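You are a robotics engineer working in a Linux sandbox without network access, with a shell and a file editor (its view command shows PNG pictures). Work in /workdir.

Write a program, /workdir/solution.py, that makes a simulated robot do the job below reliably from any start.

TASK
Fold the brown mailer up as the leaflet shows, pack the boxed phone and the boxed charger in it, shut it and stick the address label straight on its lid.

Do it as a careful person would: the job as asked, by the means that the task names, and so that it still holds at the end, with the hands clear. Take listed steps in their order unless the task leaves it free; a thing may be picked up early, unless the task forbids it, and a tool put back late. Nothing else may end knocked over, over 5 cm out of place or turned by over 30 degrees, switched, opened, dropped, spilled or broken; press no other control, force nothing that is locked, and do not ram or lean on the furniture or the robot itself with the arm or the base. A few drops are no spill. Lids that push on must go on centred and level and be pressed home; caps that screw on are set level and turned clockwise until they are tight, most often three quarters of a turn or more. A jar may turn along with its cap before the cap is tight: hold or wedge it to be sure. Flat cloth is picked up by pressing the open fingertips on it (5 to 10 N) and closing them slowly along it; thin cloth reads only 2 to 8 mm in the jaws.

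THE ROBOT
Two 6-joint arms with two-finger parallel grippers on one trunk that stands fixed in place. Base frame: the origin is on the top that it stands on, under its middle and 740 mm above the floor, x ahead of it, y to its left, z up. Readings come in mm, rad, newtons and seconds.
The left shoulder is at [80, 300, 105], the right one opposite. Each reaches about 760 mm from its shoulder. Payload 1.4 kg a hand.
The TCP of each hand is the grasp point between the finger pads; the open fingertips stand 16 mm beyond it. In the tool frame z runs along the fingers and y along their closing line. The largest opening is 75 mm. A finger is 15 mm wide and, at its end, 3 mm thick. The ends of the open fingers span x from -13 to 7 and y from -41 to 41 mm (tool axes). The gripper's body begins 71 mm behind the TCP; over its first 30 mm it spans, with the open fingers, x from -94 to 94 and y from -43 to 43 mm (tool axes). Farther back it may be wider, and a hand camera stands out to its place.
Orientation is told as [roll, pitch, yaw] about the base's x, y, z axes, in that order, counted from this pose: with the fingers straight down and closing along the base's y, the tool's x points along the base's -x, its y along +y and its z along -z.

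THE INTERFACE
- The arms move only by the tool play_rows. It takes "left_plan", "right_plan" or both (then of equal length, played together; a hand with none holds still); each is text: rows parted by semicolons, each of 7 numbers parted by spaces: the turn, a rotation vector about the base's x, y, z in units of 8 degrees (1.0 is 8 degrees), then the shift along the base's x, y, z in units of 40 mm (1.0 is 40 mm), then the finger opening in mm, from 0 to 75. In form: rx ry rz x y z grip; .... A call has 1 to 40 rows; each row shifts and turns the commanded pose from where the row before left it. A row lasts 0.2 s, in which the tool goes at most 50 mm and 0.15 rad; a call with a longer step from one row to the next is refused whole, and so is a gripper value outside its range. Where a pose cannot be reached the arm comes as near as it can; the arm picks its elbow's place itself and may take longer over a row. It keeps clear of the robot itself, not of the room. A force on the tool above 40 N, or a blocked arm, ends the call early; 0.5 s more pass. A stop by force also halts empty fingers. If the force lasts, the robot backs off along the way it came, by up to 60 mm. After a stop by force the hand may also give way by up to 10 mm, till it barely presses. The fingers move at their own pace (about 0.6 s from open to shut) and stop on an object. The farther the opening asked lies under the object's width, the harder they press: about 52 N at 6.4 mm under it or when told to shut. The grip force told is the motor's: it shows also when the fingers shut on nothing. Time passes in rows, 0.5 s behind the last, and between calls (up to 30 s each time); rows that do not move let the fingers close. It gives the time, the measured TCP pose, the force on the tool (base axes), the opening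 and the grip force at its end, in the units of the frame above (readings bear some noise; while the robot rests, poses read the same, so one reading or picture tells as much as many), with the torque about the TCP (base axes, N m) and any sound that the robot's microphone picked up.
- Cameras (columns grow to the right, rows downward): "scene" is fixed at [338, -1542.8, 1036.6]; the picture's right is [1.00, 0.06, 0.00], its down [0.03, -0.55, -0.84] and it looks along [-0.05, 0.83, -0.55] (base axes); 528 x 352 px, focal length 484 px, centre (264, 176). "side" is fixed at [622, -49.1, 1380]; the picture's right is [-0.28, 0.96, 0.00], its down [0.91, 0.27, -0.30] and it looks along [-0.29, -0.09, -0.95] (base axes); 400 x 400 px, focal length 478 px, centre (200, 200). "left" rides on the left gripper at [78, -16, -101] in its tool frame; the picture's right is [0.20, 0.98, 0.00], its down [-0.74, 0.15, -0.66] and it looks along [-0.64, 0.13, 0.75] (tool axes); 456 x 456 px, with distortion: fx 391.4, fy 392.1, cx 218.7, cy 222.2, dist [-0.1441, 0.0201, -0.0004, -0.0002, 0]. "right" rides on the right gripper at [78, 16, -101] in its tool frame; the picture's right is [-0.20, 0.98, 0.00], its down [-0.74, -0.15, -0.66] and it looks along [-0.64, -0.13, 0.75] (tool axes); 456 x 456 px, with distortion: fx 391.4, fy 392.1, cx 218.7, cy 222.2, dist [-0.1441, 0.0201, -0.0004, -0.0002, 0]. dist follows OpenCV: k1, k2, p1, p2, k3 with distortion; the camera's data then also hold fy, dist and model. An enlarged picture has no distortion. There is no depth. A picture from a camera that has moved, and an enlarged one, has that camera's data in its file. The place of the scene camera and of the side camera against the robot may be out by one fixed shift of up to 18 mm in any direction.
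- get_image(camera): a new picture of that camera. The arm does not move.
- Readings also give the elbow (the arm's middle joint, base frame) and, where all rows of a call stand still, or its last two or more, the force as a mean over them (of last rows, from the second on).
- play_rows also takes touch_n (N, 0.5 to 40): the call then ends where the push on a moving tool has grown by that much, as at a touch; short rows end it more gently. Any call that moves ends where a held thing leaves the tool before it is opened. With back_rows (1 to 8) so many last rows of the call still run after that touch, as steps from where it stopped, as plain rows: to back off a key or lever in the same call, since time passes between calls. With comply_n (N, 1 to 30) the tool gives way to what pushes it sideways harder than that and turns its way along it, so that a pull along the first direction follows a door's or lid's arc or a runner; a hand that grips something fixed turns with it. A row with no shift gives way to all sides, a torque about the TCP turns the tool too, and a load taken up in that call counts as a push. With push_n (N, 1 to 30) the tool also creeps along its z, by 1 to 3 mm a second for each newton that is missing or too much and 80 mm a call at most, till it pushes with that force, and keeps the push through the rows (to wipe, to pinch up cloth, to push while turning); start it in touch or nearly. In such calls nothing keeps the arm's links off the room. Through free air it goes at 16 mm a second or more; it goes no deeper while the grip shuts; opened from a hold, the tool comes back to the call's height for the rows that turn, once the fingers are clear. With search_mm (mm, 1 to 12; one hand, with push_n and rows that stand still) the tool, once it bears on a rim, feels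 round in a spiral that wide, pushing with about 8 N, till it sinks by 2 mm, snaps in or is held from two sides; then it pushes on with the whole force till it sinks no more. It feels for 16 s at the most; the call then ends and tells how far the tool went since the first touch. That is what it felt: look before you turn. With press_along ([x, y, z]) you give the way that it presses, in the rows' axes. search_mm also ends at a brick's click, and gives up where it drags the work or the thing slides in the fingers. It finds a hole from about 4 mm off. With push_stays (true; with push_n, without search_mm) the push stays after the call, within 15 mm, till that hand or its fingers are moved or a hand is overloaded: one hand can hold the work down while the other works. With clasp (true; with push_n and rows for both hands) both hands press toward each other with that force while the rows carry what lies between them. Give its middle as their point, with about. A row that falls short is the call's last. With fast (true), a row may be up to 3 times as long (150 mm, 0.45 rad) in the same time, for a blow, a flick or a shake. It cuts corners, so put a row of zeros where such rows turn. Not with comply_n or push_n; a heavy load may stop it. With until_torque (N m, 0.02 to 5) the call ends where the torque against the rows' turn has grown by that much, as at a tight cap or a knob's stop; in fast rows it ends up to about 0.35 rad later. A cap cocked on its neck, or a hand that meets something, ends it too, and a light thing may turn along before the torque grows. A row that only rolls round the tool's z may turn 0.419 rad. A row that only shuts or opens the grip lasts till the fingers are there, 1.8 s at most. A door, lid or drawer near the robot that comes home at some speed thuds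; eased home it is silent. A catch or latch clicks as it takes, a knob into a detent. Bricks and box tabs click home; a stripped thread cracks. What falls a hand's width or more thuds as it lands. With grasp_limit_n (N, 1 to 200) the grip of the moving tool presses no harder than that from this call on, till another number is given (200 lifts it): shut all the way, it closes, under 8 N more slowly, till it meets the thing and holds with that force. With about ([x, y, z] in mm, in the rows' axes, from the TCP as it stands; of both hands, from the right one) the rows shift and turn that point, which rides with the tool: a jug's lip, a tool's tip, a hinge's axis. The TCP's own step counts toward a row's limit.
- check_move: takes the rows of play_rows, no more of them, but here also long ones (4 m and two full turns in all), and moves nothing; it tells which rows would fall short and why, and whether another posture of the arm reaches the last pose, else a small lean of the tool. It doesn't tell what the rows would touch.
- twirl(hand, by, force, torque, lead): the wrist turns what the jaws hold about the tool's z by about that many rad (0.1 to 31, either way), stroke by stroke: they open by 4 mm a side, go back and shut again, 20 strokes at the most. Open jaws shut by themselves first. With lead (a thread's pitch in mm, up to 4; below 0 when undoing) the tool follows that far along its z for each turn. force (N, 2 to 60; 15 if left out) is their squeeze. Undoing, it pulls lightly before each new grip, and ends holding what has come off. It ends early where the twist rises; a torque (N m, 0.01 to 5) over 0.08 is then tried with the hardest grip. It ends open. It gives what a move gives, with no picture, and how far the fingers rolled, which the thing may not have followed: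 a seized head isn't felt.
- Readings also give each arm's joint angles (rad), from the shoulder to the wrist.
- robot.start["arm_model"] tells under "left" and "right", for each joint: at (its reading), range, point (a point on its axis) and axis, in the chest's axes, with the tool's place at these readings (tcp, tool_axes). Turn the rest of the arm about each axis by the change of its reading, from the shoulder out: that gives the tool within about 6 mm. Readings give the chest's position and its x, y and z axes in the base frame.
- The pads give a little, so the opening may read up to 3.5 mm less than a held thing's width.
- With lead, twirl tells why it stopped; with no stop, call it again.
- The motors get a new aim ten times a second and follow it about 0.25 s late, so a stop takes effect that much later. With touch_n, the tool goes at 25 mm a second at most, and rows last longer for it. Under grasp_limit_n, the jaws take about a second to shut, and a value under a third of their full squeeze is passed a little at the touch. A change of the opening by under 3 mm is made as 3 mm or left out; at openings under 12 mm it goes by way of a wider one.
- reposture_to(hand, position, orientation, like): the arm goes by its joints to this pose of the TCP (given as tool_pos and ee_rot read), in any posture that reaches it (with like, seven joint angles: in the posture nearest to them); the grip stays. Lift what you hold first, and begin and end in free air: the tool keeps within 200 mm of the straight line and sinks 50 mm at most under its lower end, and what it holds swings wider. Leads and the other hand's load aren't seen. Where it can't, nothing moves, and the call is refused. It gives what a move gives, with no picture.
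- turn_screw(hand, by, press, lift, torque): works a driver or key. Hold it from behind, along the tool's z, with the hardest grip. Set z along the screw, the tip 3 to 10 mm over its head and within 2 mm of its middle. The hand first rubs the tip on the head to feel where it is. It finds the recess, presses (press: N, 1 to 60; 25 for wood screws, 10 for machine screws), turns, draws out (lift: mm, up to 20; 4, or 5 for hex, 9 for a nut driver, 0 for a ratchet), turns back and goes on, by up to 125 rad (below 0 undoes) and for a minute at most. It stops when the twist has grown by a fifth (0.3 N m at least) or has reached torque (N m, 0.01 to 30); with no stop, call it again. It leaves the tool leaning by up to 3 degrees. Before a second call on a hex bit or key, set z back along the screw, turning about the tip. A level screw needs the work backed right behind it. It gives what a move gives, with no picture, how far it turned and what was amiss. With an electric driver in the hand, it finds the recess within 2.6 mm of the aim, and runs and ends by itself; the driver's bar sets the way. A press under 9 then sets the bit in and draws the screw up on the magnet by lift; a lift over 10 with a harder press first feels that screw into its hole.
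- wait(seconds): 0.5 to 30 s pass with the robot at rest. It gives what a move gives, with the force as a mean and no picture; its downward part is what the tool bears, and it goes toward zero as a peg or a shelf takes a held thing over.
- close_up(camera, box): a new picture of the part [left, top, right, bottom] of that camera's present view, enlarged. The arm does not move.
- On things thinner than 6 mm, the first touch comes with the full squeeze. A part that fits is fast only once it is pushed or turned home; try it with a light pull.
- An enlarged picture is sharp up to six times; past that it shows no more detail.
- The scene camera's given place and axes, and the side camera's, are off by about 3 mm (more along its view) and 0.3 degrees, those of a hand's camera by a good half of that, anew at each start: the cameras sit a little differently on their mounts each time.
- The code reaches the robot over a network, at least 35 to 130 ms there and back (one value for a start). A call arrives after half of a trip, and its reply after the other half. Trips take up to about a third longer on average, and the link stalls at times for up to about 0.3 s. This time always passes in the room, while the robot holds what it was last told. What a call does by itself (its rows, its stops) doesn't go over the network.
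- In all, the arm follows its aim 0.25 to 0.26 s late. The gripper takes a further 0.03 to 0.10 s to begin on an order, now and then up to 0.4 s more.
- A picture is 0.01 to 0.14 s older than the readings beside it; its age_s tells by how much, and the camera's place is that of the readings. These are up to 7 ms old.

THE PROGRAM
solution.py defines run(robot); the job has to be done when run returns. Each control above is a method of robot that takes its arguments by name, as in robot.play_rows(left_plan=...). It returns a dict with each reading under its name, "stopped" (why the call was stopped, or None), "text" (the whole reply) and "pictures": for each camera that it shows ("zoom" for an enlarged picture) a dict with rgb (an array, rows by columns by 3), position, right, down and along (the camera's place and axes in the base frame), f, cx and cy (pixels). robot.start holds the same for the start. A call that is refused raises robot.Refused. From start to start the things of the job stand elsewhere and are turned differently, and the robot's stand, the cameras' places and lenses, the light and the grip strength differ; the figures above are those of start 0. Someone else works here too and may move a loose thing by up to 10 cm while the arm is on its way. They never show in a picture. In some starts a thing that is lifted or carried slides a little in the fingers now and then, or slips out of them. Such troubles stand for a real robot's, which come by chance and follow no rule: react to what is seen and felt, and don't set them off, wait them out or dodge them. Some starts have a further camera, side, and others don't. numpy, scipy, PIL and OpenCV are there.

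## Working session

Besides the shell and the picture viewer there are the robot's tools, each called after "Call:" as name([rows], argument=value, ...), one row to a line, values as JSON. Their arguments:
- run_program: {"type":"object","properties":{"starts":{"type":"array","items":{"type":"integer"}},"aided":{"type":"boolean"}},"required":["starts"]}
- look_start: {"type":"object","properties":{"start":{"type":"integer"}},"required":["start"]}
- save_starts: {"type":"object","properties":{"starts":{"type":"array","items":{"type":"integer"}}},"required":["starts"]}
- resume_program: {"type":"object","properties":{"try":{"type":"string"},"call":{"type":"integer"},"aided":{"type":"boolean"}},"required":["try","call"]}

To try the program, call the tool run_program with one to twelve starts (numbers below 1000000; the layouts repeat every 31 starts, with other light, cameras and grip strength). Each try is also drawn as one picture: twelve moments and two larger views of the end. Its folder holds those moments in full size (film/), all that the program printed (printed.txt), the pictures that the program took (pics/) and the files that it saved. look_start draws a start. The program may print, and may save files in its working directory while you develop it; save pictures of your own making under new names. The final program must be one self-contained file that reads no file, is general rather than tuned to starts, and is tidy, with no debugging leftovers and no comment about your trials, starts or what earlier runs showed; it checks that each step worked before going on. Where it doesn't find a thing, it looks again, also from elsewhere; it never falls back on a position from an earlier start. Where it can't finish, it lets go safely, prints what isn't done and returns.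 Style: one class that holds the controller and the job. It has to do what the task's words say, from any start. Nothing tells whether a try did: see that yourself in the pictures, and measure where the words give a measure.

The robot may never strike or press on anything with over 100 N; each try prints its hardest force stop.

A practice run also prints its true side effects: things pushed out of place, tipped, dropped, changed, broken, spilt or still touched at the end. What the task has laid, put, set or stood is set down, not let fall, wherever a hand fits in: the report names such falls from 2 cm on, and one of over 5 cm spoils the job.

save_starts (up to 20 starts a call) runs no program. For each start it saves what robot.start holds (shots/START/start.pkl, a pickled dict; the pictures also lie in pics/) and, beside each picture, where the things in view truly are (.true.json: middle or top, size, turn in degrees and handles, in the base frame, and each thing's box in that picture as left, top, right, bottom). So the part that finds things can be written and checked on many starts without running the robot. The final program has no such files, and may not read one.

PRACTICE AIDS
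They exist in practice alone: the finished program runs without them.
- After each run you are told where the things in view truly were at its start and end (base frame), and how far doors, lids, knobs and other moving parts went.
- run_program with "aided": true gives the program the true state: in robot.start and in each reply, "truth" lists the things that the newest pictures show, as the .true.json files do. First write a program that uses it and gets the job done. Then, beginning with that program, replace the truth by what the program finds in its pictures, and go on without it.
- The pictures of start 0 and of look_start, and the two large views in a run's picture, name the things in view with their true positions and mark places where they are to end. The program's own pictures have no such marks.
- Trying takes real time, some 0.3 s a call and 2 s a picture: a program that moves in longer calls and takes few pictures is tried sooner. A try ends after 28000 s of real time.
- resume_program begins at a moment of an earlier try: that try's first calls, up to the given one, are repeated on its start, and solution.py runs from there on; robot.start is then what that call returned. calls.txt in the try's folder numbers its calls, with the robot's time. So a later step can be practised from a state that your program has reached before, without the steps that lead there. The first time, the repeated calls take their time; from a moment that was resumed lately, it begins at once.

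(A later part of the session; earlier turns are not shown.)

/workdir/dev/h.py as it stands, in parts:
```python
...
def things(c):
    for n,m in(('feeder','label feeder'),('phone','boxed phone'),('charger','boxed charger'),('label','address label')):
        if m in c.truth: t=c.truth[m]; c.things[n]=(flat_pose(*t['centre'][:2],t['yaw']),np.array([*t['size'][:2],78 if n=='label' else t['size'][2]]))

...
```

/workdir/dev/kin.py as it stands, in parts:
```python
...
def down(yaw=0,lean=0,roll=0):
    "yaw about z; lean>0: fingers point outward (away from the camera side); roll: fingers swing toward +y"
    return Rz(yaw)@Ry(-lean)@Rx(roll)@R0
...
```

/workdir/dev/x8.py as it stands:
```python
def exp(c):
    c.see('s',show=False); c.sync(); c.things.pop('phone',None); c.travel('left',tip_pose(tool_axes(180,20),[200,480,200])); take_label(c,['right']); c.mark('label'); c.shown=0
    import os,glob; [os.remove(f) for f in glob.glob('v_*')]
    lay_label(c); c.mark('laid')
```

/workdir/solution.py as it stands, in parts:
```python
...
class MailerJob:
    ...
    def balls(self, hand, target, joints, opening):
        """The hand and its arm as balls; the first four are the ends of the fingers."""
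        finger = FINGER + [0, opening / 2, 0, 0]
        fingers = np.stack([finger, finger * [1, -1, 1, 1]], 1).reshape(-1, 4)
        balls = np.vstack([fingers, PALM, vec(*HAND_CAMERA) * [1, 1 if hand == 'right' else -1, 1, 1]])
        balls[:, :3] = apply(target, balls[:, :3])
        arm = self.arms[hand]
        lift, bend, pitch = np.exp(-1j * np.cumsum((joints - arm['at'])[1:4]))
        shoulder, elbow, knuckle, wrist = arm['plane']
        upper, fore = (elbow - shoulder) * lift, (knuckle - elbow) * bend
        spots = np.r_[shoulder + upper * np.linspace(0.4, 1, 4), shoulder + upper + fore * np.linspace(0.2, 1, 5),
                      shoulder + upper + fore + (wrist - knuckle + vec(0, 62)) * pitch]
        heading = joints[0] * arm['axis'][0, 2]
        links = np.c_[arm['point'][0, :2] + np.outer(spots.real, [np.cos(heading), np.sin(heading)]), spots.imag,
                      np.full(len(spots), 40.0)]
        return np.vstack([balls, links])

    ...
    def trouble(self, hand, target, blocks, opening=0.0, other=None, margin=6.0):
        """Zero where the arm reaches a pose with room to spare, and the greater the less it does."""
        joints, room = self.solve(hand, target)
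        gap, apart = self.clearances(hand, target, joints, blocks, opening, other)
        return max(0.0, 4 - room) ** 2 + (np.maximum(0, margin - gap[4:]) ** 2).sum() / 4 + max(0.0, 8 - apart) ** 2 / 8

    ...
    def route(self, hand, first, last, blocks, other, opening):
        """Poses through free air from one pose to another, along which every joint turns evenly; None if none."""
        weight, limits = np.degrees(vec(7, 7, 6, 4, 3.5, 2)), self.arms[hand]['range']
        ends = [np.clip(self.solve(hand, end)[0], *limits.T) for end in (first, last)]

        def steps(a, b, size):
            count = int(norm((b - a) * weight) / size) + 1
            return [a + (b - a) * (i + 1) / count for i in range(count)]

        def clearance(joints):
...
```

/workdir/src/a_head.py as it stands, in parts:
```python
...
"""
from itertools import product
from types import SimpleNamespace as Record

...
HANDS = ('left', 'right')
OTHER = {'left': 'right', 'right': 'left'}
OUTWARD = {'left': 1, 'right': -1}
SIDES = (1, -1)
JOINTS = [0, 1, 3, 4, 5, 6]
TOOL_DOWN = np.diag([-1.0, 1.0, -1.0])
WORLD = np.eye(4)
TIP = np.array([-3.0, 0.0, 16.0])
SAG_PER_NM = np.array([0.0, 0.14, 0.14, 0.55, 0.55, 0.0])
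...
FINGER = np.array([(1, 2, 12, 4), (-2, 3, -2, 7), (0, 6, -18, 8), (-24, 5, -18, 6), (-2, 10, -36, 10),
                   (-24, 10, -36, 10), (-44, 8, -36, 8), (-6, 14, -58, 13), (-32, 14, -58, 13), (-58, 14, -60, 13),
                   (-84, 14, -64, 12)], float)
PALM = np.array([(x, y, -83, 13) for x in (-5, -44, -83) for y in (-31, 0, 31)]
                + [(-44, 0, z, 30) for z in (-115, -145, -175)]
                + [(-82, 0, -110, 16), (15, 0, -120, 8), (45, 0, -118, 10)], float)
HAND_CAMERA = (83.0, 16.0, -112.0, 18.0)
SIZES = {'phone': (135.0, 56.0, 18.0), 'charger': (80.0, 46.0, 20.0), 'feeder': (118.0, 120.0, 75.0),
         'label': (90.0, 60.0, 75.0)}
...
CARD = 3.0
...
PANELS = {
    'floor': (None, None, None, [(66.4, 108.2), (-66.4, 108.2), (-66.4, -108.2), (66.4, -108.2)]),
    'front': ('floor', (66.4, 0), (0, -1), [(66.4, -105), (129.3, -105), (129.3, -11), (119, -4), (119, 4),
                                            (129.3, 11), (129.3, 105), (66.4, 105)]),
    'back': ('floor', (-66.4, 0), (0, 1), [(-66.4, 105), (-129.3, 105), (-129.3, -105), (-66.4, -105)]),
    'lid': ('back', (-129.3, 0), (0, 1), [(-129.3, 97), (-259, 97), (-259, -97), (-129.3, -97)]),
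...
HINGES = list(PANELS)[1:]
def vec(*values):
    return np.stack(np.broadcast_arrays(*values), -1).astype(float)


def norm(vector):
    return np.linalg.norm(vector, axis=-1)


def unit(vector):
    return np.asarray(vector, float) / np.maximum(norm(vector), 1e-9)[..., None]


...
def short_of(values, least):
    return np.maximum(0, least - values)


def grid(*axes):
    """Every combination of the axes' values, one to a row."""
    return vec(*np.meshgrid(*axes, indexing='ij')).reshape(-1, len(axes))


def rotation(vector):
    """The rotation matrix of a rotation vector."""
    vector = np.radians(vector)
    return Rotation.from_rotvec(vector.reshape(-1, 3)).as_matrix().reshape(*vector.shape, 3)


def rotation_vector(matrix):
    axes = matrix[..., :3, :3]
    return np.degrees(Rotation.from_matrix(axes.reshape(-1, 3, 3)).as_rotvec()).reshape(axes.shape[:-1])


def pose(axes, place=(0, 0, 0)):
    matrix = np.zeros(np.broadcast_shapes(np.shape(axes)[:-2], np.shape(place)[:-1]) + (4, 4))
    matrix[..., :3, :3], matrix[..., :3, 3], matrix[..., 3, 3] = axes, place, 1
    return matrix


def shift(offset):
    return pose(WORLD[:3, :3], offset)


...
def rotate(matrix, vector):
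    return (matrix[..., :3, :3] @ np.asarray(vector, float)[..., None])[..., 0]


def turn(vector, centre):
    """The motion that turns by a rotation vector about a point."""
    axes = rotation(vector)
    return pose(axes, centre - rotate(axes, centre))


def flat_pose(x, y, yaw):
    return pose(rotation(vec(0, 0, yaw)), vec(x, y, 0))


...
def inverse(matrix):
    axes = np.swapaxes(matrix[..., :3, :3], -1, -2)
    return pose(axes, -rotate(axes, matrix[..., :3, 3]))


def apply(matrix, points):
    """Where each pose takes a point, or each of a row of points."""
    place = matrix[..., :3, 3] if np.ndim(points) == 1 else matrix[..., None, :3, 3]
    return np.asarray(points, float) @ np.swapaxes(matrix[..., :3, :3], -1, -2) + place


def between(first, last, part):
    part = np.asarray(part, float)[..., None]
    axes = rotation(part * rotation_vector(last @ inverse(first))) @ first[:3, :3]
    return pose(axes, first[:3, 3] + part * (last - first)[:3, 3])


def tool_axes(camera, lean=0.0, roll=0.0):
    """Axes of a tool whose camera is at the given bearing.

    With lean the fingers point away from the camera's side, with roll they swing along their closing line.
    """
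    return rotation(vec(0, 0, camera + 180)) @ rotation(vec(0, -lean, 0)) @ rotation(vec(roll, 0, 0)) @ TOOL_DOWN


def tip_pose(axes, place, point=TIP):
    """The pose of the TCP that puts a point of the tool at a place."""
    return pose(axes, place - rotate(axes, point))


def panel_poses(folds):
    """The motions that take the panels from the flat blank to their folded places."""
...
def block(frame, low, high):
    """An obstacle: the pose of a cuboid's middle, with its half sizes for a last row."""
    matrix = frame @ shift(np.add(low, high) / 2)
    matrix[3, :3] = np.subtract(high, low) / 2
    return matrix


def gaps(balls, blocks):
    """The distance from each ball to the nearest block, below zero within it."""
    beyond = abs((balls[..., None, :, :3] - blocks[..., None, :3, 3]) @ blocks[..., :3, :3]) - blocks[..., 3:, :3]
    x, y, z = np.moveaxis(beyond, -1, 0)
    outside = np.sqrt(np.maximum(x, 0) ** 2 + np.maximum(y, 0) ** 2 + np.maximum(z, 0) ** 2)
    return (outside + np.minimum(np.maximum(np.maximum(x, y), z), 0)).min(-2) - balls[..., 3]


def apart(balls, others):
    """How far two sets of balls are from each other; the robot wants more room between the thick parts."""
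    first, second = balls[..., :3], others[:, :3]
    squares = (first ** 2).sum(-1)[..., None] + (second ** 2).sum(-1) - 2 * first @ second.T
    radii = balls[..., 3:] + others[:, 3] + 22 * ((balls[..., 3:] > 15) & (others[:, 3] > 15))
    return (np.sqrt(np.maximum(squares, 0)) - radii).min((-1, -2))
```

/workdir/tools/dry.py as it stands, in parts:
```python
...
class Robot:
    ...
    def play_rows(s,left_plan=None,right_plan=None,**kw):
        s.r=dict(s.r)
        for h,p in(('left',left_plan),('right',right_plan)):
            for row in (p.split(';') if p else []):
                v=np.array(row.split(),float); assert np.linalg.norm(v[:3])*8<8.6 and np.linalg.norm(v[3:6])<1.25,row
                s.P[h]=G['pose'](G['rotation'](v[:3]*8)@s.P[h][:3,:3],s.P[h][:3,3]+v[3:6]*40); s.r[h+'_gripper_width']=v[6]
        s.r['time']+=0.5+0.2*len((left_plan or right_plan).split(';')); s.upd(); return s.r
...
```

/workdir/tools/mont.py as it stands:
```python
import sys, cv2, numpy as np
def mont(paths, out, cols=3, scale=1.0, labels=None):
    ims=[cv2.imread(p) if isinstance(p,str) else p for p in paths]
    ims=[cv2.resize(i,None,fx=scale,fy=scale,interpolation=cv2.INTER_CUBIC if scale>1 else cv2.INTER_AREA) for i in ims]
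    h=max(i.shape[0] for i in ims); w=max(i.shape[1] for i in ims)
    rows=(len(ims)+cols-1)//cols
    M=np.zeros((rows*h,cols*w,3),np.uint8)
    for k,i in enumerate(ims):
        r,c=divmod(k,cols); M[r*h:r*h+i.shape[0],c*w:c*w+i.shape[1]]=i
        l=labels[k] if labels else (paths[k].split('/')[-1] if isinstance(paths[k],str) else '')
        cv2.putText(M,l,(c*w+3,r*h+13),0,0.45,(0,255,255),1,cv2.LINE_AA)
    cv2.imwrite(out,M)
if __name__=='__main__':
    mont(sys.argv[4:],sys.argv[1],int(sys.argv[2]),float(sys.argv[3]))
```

```bash
cd /workdir && cat > src/b_arm.py <<'E'


class MailerJob:
    """The controller of both arms, what they see, and the job."""

    def __init__(self, robot):
        self.robot = robot
        self.reading = robot.start
        self.arms = {hand: self.arm_geometry(robot.start['arm_model'][hand]) for hand in HANDS}
        self.joint_offset = {hand: vec(0, -1.3, -0.4, -0.4, 0, 0) for hand in HANDS}
        self.grip = {hand: np.clip(self.opening(hand), 0, 75) for hand in HANDS}
        self.aim, self.sent, self.heard = {}, {}, ''
        self.anchor(*HANDS)
        self.cameras = dict(robot.start['pictures'])
        self.fixed_cameras = [camera for camera in ('side', 'scene') if camera in self.cameras]
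        self.camera_error = {camera: np.zeros(6) for camera in self.cameras}
        self.hand_camera = {hand: inverse(self.read_pose(hand)) @ eye_of(self.cameras[hand]) for hand in HANDS}
        self.box, self.edge = None, None
        self.folds = dict.fromkeys(HINGES, 0.0)
        self.things = {}
        self.random = np.random.default_rng(0)

    # ---------------------------------------------------------------- kinematics

    def arm_geometry(self, model):
        """The arm's axes and links in the posture nearest to the model's that points the tool straight down."""
        chest = np.array(self.reading['chest position'])
        arm = Record(at=np.array(model['at'])[JOINTS], range=np.array(model['range'])[JOINTS].T,
                     point=np.array(model['point'])[JOINTS] + chest, axis=unit(np.array(model['axis'])[JOINTS]))
        home = vec(0, *arm.at[1:3], np.pi - arm.at[1:3].sum(), np.pi / 2, 0)
        links = self.links(arm, home)
        arm.at, arm.axis, arm.point = home, rotate(links, arm.axis), rotate(links, arm.point) + links[:, :3, 3]
        arm.tool = links[5] @ pose(rotation(rotation_vector(np.array(model['tool_axes']).T)), model['tcp'] + chest)
        arm.foot, wrist = arm.point[0] * [1, 1, 0], vec(*arm.point[5, :2], arm.point[4, 2])
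        arm.plane = [complex(x - arm.foot[0], z) for x, _, z in (*arm.point[1:4], wrist)]
        arm.wrist = apply(inverse(arm.tool), wrist)
        arm.sense = np.sign([arm.axis[0, 2], 1, 1, 1, arm.axis[4, 0], arm.axis[5, 2]])
        return arm

    @staticmethod
    def links(arm, joints):
        links = turn(arm.axis * np.degrees(joints - arm.at)[..., None], arm.point)
        for j in range(1, 6):
            links[..., j, :, :] = links[..., j - 1, :, :] @ links[..., j, :, :]
        return links

    def forward(self, hand, joints):
        return self.links(self.arms[hand], joints)[..., 5, :, :] @ self.arms[hand].tool

    def solve(self, hand, target):
        """The joint angles of a pose, and by how many degrees they stay within their ranges."""
        arm = self.arms[hand]
        wrist = apply(target, arm.wrist) - arm.foot
        heading = np.arctan2(wrist[..., 1], wrist[..., 0])
        axes = target[..., :3, :3] * np.diag(TOOL_DOWN)
        level = (axes[..., 0, :] + 1j * axes[..., 1, :]) * np.exp(-1j * heading)[..., None]
        pitch = np.arctan2(level[..., 2].real, axes[..., 2, 2])
        swing = -np.arcsin(np.clip(level[..., 2].imag, -1, 1))
        spin = np.arctan2(level[..., 0].imag, level[..., 1].imag)
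        shoulder, elbow, knuckle, centre = arm.plane
        upper, fore = elbow - shoulder, knuckle - elbow
        span = norm(wrist[..., :2]) + 1j * wrist[..., 2] + (knuckle - centre) * np.exp(-1j * pitch) - shoulder
        cosine = (abs(span) ** 2 - abs(upper) ** 2 - abs(fore) ** 2) / (2 * abs(upper) * abs(fore))
        bend = np.angle(fore / upper) + np.arccos(np.clip(cosine, -1, 1))
        lift = -np.angle(span / (upper + fore * np.exp(-1j * bend)))
        joints = arm.at + arm.sense * vec(heading, lift, bend, pitch - lift - bend, swing, spin)
        room = np.degrees(np.minimum(joints - arm.range[0], arm.range[1] - joints).min(-1))
        return joints, np.minimum(room, 100 * (0.95 - cosine))

    def sag(self, hand, joints):
        """How far the arm's own weight bends each joint beyond its reading."""
        arm = self.arms[hand]
        links, point = self.links(arm, joints), arm.point
        middles = np.array([point[0], (point[1] + point[2]) / 2, (point[2] + point[3]) / 2 + [40, 0, 0], point[4],
                            point[5] + [0, 0, 20], point[5] + [-5, 0, -50]])
        borne = np.triu(np.ones((6, 6))) * vec(0, 1.3, 0.9, 0.45, 0.35, 0.7) * 9.81e-3
        lever = (borne @ (rotate(links, middles) + links[..., :3, 3])
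                 - borne.sum(1)[:, None] * (rotate(links, point) + links[..., :3, 3]))
        return SAG_PER_NM * np.cross(lever, rotate(links, arm.axis))[..., 2]

    def correction(self, hand, joints):
        """The motion from where the TCP reads at these joint angles to where it truly is."""
        error = np.radians(self.joint_offset[hand] + self.sag(hand, joints))
        return self.forward(hand, joints + error) @ inverse(self.forward(hand, joints))

    # ---------------------------------------------------------------- readings

    def joints(self, hand):
        return np.array(self.reading[hand + '_joint angles'])[JOINTS]

    def read_pose(self, hand):
        axes = Rotation.from_euler('xyz', self.reading[hand + '_ee_rot']).as_matrix()
        return pose(axes @ TOOL_DOWN, self.reading[hand + '_tool_pos'])

    def tool(self, hand):
        return self.correction(hand, self.joints(hand)) @ self.read_pose(hand)

    def tip(self, hand):
        return apply(self.tool(hand), TIP)

    def lag(self, hand):
        return apply(self.aim[hand], TIP) - self.tip(hand)

    def force(self, hand):
        return np.array(self.reading.get(hand + '_mean force', self.reading[hand + '_wrist_force']))

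    def opening(self, hand):
        return self.reading[hand + '_gripper_width']

    def take(self, reply):
        self.reading = reply
        self.heard += ' '.join(re.findall('heard:.*', reply['text']))

    def wait(self, seconds):
        self.take(self.robot.wait(seconds=seconds))

    # ---------------------------------------------------------------- motion

    def anchor(self, *hands):
        """Count the next rows from where the hands have got to."""
        for hand in hands:
            self.aim[hand], self.sent[hand] = self.tool(hand), self.read_pose(hand)

    def command(self, hand, target):
        """The pose to ask for so that the TCP truly gets to the target."""
        asked = target
        for _ in range(2):
            asked = inverse(self.correction(hand, self.solve(hand, asked)[0])) @ target
        return asked

    def row(self, hand, target, opening):
        last = self.sent[hand]
        if not np.allclose(target, self.aim[hand], atol=1e-6):
            self.sent[hand] = self.command(hand, target)
        self.aim[hand], self.grip[hand] = target, opening
        numbers = [*rotation_vector(self.sent[hand] @ inverse(last)) / 8, *(self.sent[hand] - last)[:3, 3] / 40]
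        return ' '.join(f'{number:.5f}' for number in numbers) + f' {opening:.1f}'

    def move(self, hand, *path, grip=None, step=10.0, rest=0, **options):
        """Take a hand through poses in rows of `step` mm, and return whether it got to the end.

        `grip` is an opening to take at once, or a list of openings to reach along with the poses.
        """
        path = path or [self.aim[hand]]
        grips = np.broadcast_to(self.grip[hand] if grip is None else grip, len(path))
        rows = [(self.aim[hand], self.grip[hand] if np.ndim(grip) else grips[0])]
        for target, opening in zip(path, grips):
            last, was = rows[-1]
            count = max(norm((target - last)[:3, 3]) / step, norm(rotation_vector(target @ inverse(last))) / min(7, step))
            parts = np.linspace(0, 1, int(count) + 2)[1:]
            rows += zip(between(last, target, parts), was + parts * (opening - was))
        rows = rows[1:] + rows[-1:] * rest
        for first in range(0, len(rows), 40):
            plan = ';'.join(self.row(hand, *row) for row in rows[first:first + 40])
            self.take(self.robot.play_rows(**{hand + '_plan': plan}, **options))
            if self.reading['stopped'] or 'out of reach' in self.reading['text']:
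                self.anchor(hand)
                slipped = re.search(r'row (\d+).*left the tool', self.reading['text'])
                if not slipped:
                    return False
                poses, openings = zip(*rows[first + int(slipped[1]):] or rows[-1:])
                return self.move(hand, *poses, grip=openings, step=1.2 * step, **options)
        return True

    def nudge(self, hand, offset, **options):
        return self.move(hand, shift(offset) @ self.aim[hand], **options)

    def strain(self, hand, goal, most=15.0, within=2.0, tries=2):
        """Lead the command ahead of a loaded tool, by `most` mm at the most, until its tip is at the goal."""
        for _ in range(tries):
            if norm(apply(goal, TIP) - self.tip(hand)) < within:
                break
            lead = self.lag(hand)
            if not self.move(hand, shift(lead * most / max(most, norm(lead))) @ goal, step=6):
                break

    def press(self, hand, force, rows=9):
        """Bear on what lies just below the fingers, and keep bearing on it."""
        return self.move(hand, rest=rows, push_n=force, press_along=[0, 0, -1], push_stays=True)

    def rise(self, hand, height):
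        self.anchor(hand)
        return self.nudge(hand, vec(0, 0, height), step=12)
E
cat > src/c_plan.py <<'E'

    # ---------------------------------------------------------------- keeping clear

    def balls(self, hand, target, joints, opening):
        """The hand and its arm as balls; the first four are the ends of the fingers."""
        arm = self.arms[hand]
        parts = np.vstack([np.repeat(FINGER, 2, 0), PALM, vec(*HAND_CAMERA) * [1, -OUTWARD[hand], 1, 1]])
        finger = np.r_[np.tile(SIDES, len(FINGER)), np.zeros(len(PALM) + 1)]
        parts[finger < 0, 1] *= -1
        spread = np.multiply.outer(opening, finger / 2)[..., None] * target[..., None, :3, 1]
        lift, bend, pitch = np.moveaxis(np.exp(-1j * np.cumsum((joints - arm.at)[..., 1:4, None], -2)), -2, 0)
        shoulder, elbow, knuckle, wrist = arm.plane
        upper, fore = (elbow - shoulder) * lift, (knuckle - elbow) * bend
        spots = shoulder + np.concatenate([upper * np.linspace(0.4, 1, 4), upper + fore * np.linspace(0.2, 1, 5),
                                           upper + fore + (wrist - knuckle + vec(0, 62)) * pitch], -1)
        level = spots.real * np.exp(1j * arm.sense[0] * joints[..., :1])
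        centres = np.concatenate([apply(target, parts[:, :3]) + spread,
                                  arm.foot + vec(level.real, level.imag, spots.imag)], -2)
        return vec(*np.moveaxis(centres, -1, 0), np.r_[parts[:, 3], np.full(spots.shape[-1], 40.0)])

    def balls_now(self, hand):
        return self.balls(hand, self.tool(hand), self.joints(hand), self.opening(hand))

    def room_blocks(self, skip=()):
        """The table, the robot's pole, all that lies behind and beside the robot, and the things on the table."""
        blocks = [block(WORLD, (-500, -1500, -60), (self.edge or 450, 1500, 0)),
                  block(WORLD, (-50, -50, 0), (50, 50, 900)), block(WORLD, (-500, -1500, 0), (-60, 1500, 500)),
                  block(WORLD, (-500, 620, 0), (1500, 900, 900))]
        return blocks + [block(frame, np.multiply(SIZES[name], (-0.5, -0.5, 0)), np.multiply(SIZES[name], (0.5, 0.5, 1)))
                         for name, frame in self.things.items() if name not in skip]

    def surroundings(self, box=None, folds=None, skip=()):
        """The room's blocks and the mailer's panels, as they are or as they will be."""
        box, blocks = self.box if box is None else box, self.room_blocks(skip)
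        for name, panel in panel_poses({**self.folds, **(folds or {})}).items():
            if name not in skip and box is not None:
                low, high = np.min(PANELS[name][3], 0), np.max(PANELS[name][3], 0) - (25 * (name[0] == 'wing'), 0)
                blocks.append(block(box @ panel, (*low, 0), (*high, CARD)))
        return np.array(blocks)

    def trouble(self, hand, target, blocks, opening=0.0, other=None, margin=5.0):
        """Zero where the arm reaches a pose with room to spare, and the greater the less it does."""
        joints, room = self.solve(hand, target)
        balls = self.balls(hand, target, joints, opening)
        trouble = short_of(room, margin) ** 2 + (short_of(gaps(balls[..., 4:, :], blocks), margin) ** 2).sum(-1) / 4
        return trouble if other is None else trouble + short_of(apart(balls, other), margin + 4) ** 2 / 4

    def plan(self, hand, stops, skip=(), box=None, other=None, margin=5.0):
        """The poses of a hand's stops, each turned from its wished axes no more than it must be, and their costs."""
        box, poses, costs = self.box if box is None else box, [], []
        for at in stops:
            blocks, change = self.surroundings(box, at.folds, skip), np.zeros(3)
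            ways = np.unique(grid(*[(-1, 0, 1)] * 3) * np.minimum(at.give, 20), axis=0)
            for step in (0, 1, 0.7, 0.35, 0.15):
                changes = change + step * ways[:None if step else 1]
                targets = box @ tip_pose(at.axes @ rotation(changes), at.place, at.point)
                cost = (self.trouble(hand, targets, blocks, at.opening, other, margin)
                        + ((changes / np.maximum(at.give, 1e-6)) ** 2).sum(1))
                change = changes[cost.argmin()]
                if cost.min() < 0.05:
                    break
            poses.append(targets[cost.argmin()])
            costs.append(cost.min())
        return np.array(poses), np.array(costs)

    def route(self, hand, first, last, blocks, opening):
        """Poses through free air from one pose to another, along which every joint turns evenly; None if none."""
        weight, (low, high) = np.degrees(vec(7, 7, 6, 4, 3.5, 2)), self.arms[hand].range
        ends, other = np.clip(self.solve(hand, np.array([first, last]))[0], low, high), self.balls_now(OTHER[hand])

        def steps(a, b, size):
            return np.linspace(a, b, int(norm((b - a) * weight) / size) + 2)[1:]

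        def clearance(joints):
            balls = self.balls(hand, self.forward(hand, joints), joints, opening)
            return np.minimum(gaps(balls, blocks).min(-1), apart(balls, other) + 8)

        def free(a, b, margin):
            joints = steps(a, b, 18)
            near_ends = (end_gaps - 2 + 0.1 * norm((joints[:, None] - ends) * weight)).min(1)
            return (clearance(joints) >= np.minimum(margin, near_ends)).all()

        def sample():
            lifted = shift(vec(*self.random.normal(0, 60, 2), self.random.uniform(0, 220))) @ between(
                first, last, np.clip(self.random.uniform(-0.3, 1.3), 0, 1))
            spread = self.random.normal(0, self.random.choice([0.1, 0.3, 0.6]), 6)
            return np.clip(self.solve(hand, lifted)[0] + spread, low + 0.07, high - 0.07)

        def search(margin, tries):
            if free(*ends, margin):
                return list(ends)
            trees = [[[end]] for end in ends]
            for _ in range(tries):
                joints, reached = sample(), []
                for tree in trees:
                    way = tree[norm((np.array([way[-1] for way in tree]) - joints) * weight).argmin()]
                    for end in (joints, steps(way[-1], joints, 90)[0]):
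                        if free(way[-1], end, margin):
                            tree.append(way + [end])
                            reached += [tree[-1]] * (end is joints)
                            break
                if len(reached) == 2:
                    return shorten(reached[0] + reached[1][-2::-1], margin)
            return None

        def shorten(way, margin):
            for _ in range(4):
                way = way[:1] + [q for a, b in zip(way, way[1:]) for q in steps(a, b, 90)]
                short, k = way[:1], 0
                while k < len(way) - 1:
                    k = next(n for n in range(len(way) - 1, k, -1) if n == k + 1 or free(way[k], way[n], margin))
                    short.append(way[k])
                way = short[::-1]
            return way

        end_gaps = clearance(ends)
        way = search(24, 150) or search(12, 300) or search(4, 400)
        return way and [*self.forward(hand, np.vstack([steps(a, b, 42) for a, b in zip(way, way[1:])]))[:-1], last]

    def travel(self, hand, goal, grip=None, blocks=None):
        """Move a hand through free air, and make up for what the arm falls short."""
        self.anchor(hand)
        opening = self.grip[hand] if grip is None else grip
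        path = self.route(hand, self.aim[hand], goal, self.surroundings() if blocks is None else blocks, opening)
        require(path, f'the {hand} arm finds no free way')
        require(self.move(hand, *path, grip=grip, step=45), f'the {hand} arm was stopped on its way')
        self.anchor(hand)
        if norm(self.tip(hand) - apply(goal, TIP)) > 2.5:
            self.move(hand, goal)
E
python3 - <<'E'
s=open('/workdir/src/a_head.py').read()
s=s.replace("from itertools import product\n","import re\nfrom itertools import product\n")
s+='''

def stop(place, axes, give=(0, 0, 0), folds=None, opening=0.0, point=TIP):
    """Where a point of the tool is to be in the mailer's frame, while the mailer has these folds.

    `give` holds the turns about the tool's own axes that count as little.
    """
    return Record(place=np.array(place, float), axes=axes, give=np.array(give, float), folds=folds or {},
                  opening=opening, point=np.array(point, float))


def eye_of(picture):
    return pose(np.array([picture['right'], picture['down'], picture['along']]).T, picture['position'])


def require(condition, failure):
    if not condition:
        raise RuntimeError(failure)
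'''
open('/workdir/src/a_head.py','w').write(s)
E
cat > tools/off.py <<'E'
import glob,pickle,sys,os,json,time
exec(compile(''.join(open(f).read() for f in sorted(glob.glob('/workdir/src/[a-y]_*.py'))),'SRC','exec'))
np.set_printoptions(precision=1, suppress=True, linewidth=200)
sys.path.insert(0,'/workdir/tools')
from mont import mont
class Fake:
    def __init__(s,k): s.start=pickle.load(open(f'/workdir/shots/{k}/start.pkl','rb'))
def truth(s):
    th={}
    for c in ['scene','side','left','right']:
        for t in json.load(open(f'/workdir/shots/{s}/pics/000_{c}.true.json'))['things']: th[t['name']]=t
    return th
E
cat > /tmp/t.py <<'E'
exec(open('/workdir/tools/off.py').read())
G={}; exec(''.join(open(f'/workdir/old/src1/{f}.py').read() for f in('a_head','b_arm','c_plan')),G)
c=MailerJob(Fake(13)); o=G['MailerJob'](Fake(13)); c.edge=o.edge=398; c.box=o.box=flat_pose(262,17,2)
for h in HANDS:
    P=tip_pose(tool_axes(100,20,30),[330,OUTWARD[h]*120,70])
    q,r=c.solve(h,P); q2,r2=o.solve(h,P); print(abs(q-q2).max(),r,r2,abs(c.forward(h,q)-P).max())
    print(c.sag(h,q)-o.sag(h,q),abs(c.tool(h)-o.tool(h)).max(),abs(c.command(h,P)-o.command(h,P)).max(),abs(c.balls(h,P,q,30.)-o.balls(h,P,q,30)).max())
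    t=time.time(); w=c.route(h,c.tool(h),P,c.surroundings(),30); print(len(w),time.time()-t)
t=time.time(); print(c.plan('left',[stop([0,-50,10],tool_axes(90,0),(10,15,30))]*10)[1],time.time()-t)
t=time.time(); print(c.plan('left',[stop([100,-150,10],tool_axes(90,0),(10,15,30))]*10)[1],time.time()-t)
E
python3 /tmp/t.py
```

```text
4.440892098500626e-16 44.33305597212411 44.33305597212411 0.007577623268275602
[ 0.  0.  0.  0. -0.  0.] 5.684341886080802e-14 0.05196321199052534 5.684341886080802e-14
14 0.008107423782348633
1.1102230246251565e-16 2.7806537316186852 2.7806537316186852 0.018450050358552517
[ 0. -0. -0. -0.  0.  0.] 1.7053025658242404e-13 0.03636752785702413 1.1368683772161603e-13
14 0.006979465484619141
[0. 0. 0. 0. 0. 0. 0. 0. 0. 0.] 0.015209436416625977
[1.2 1.2 1.2 1.2 1.2 1.2 1.2 1.2 1.2 1.2] 0.08218145370483398
```

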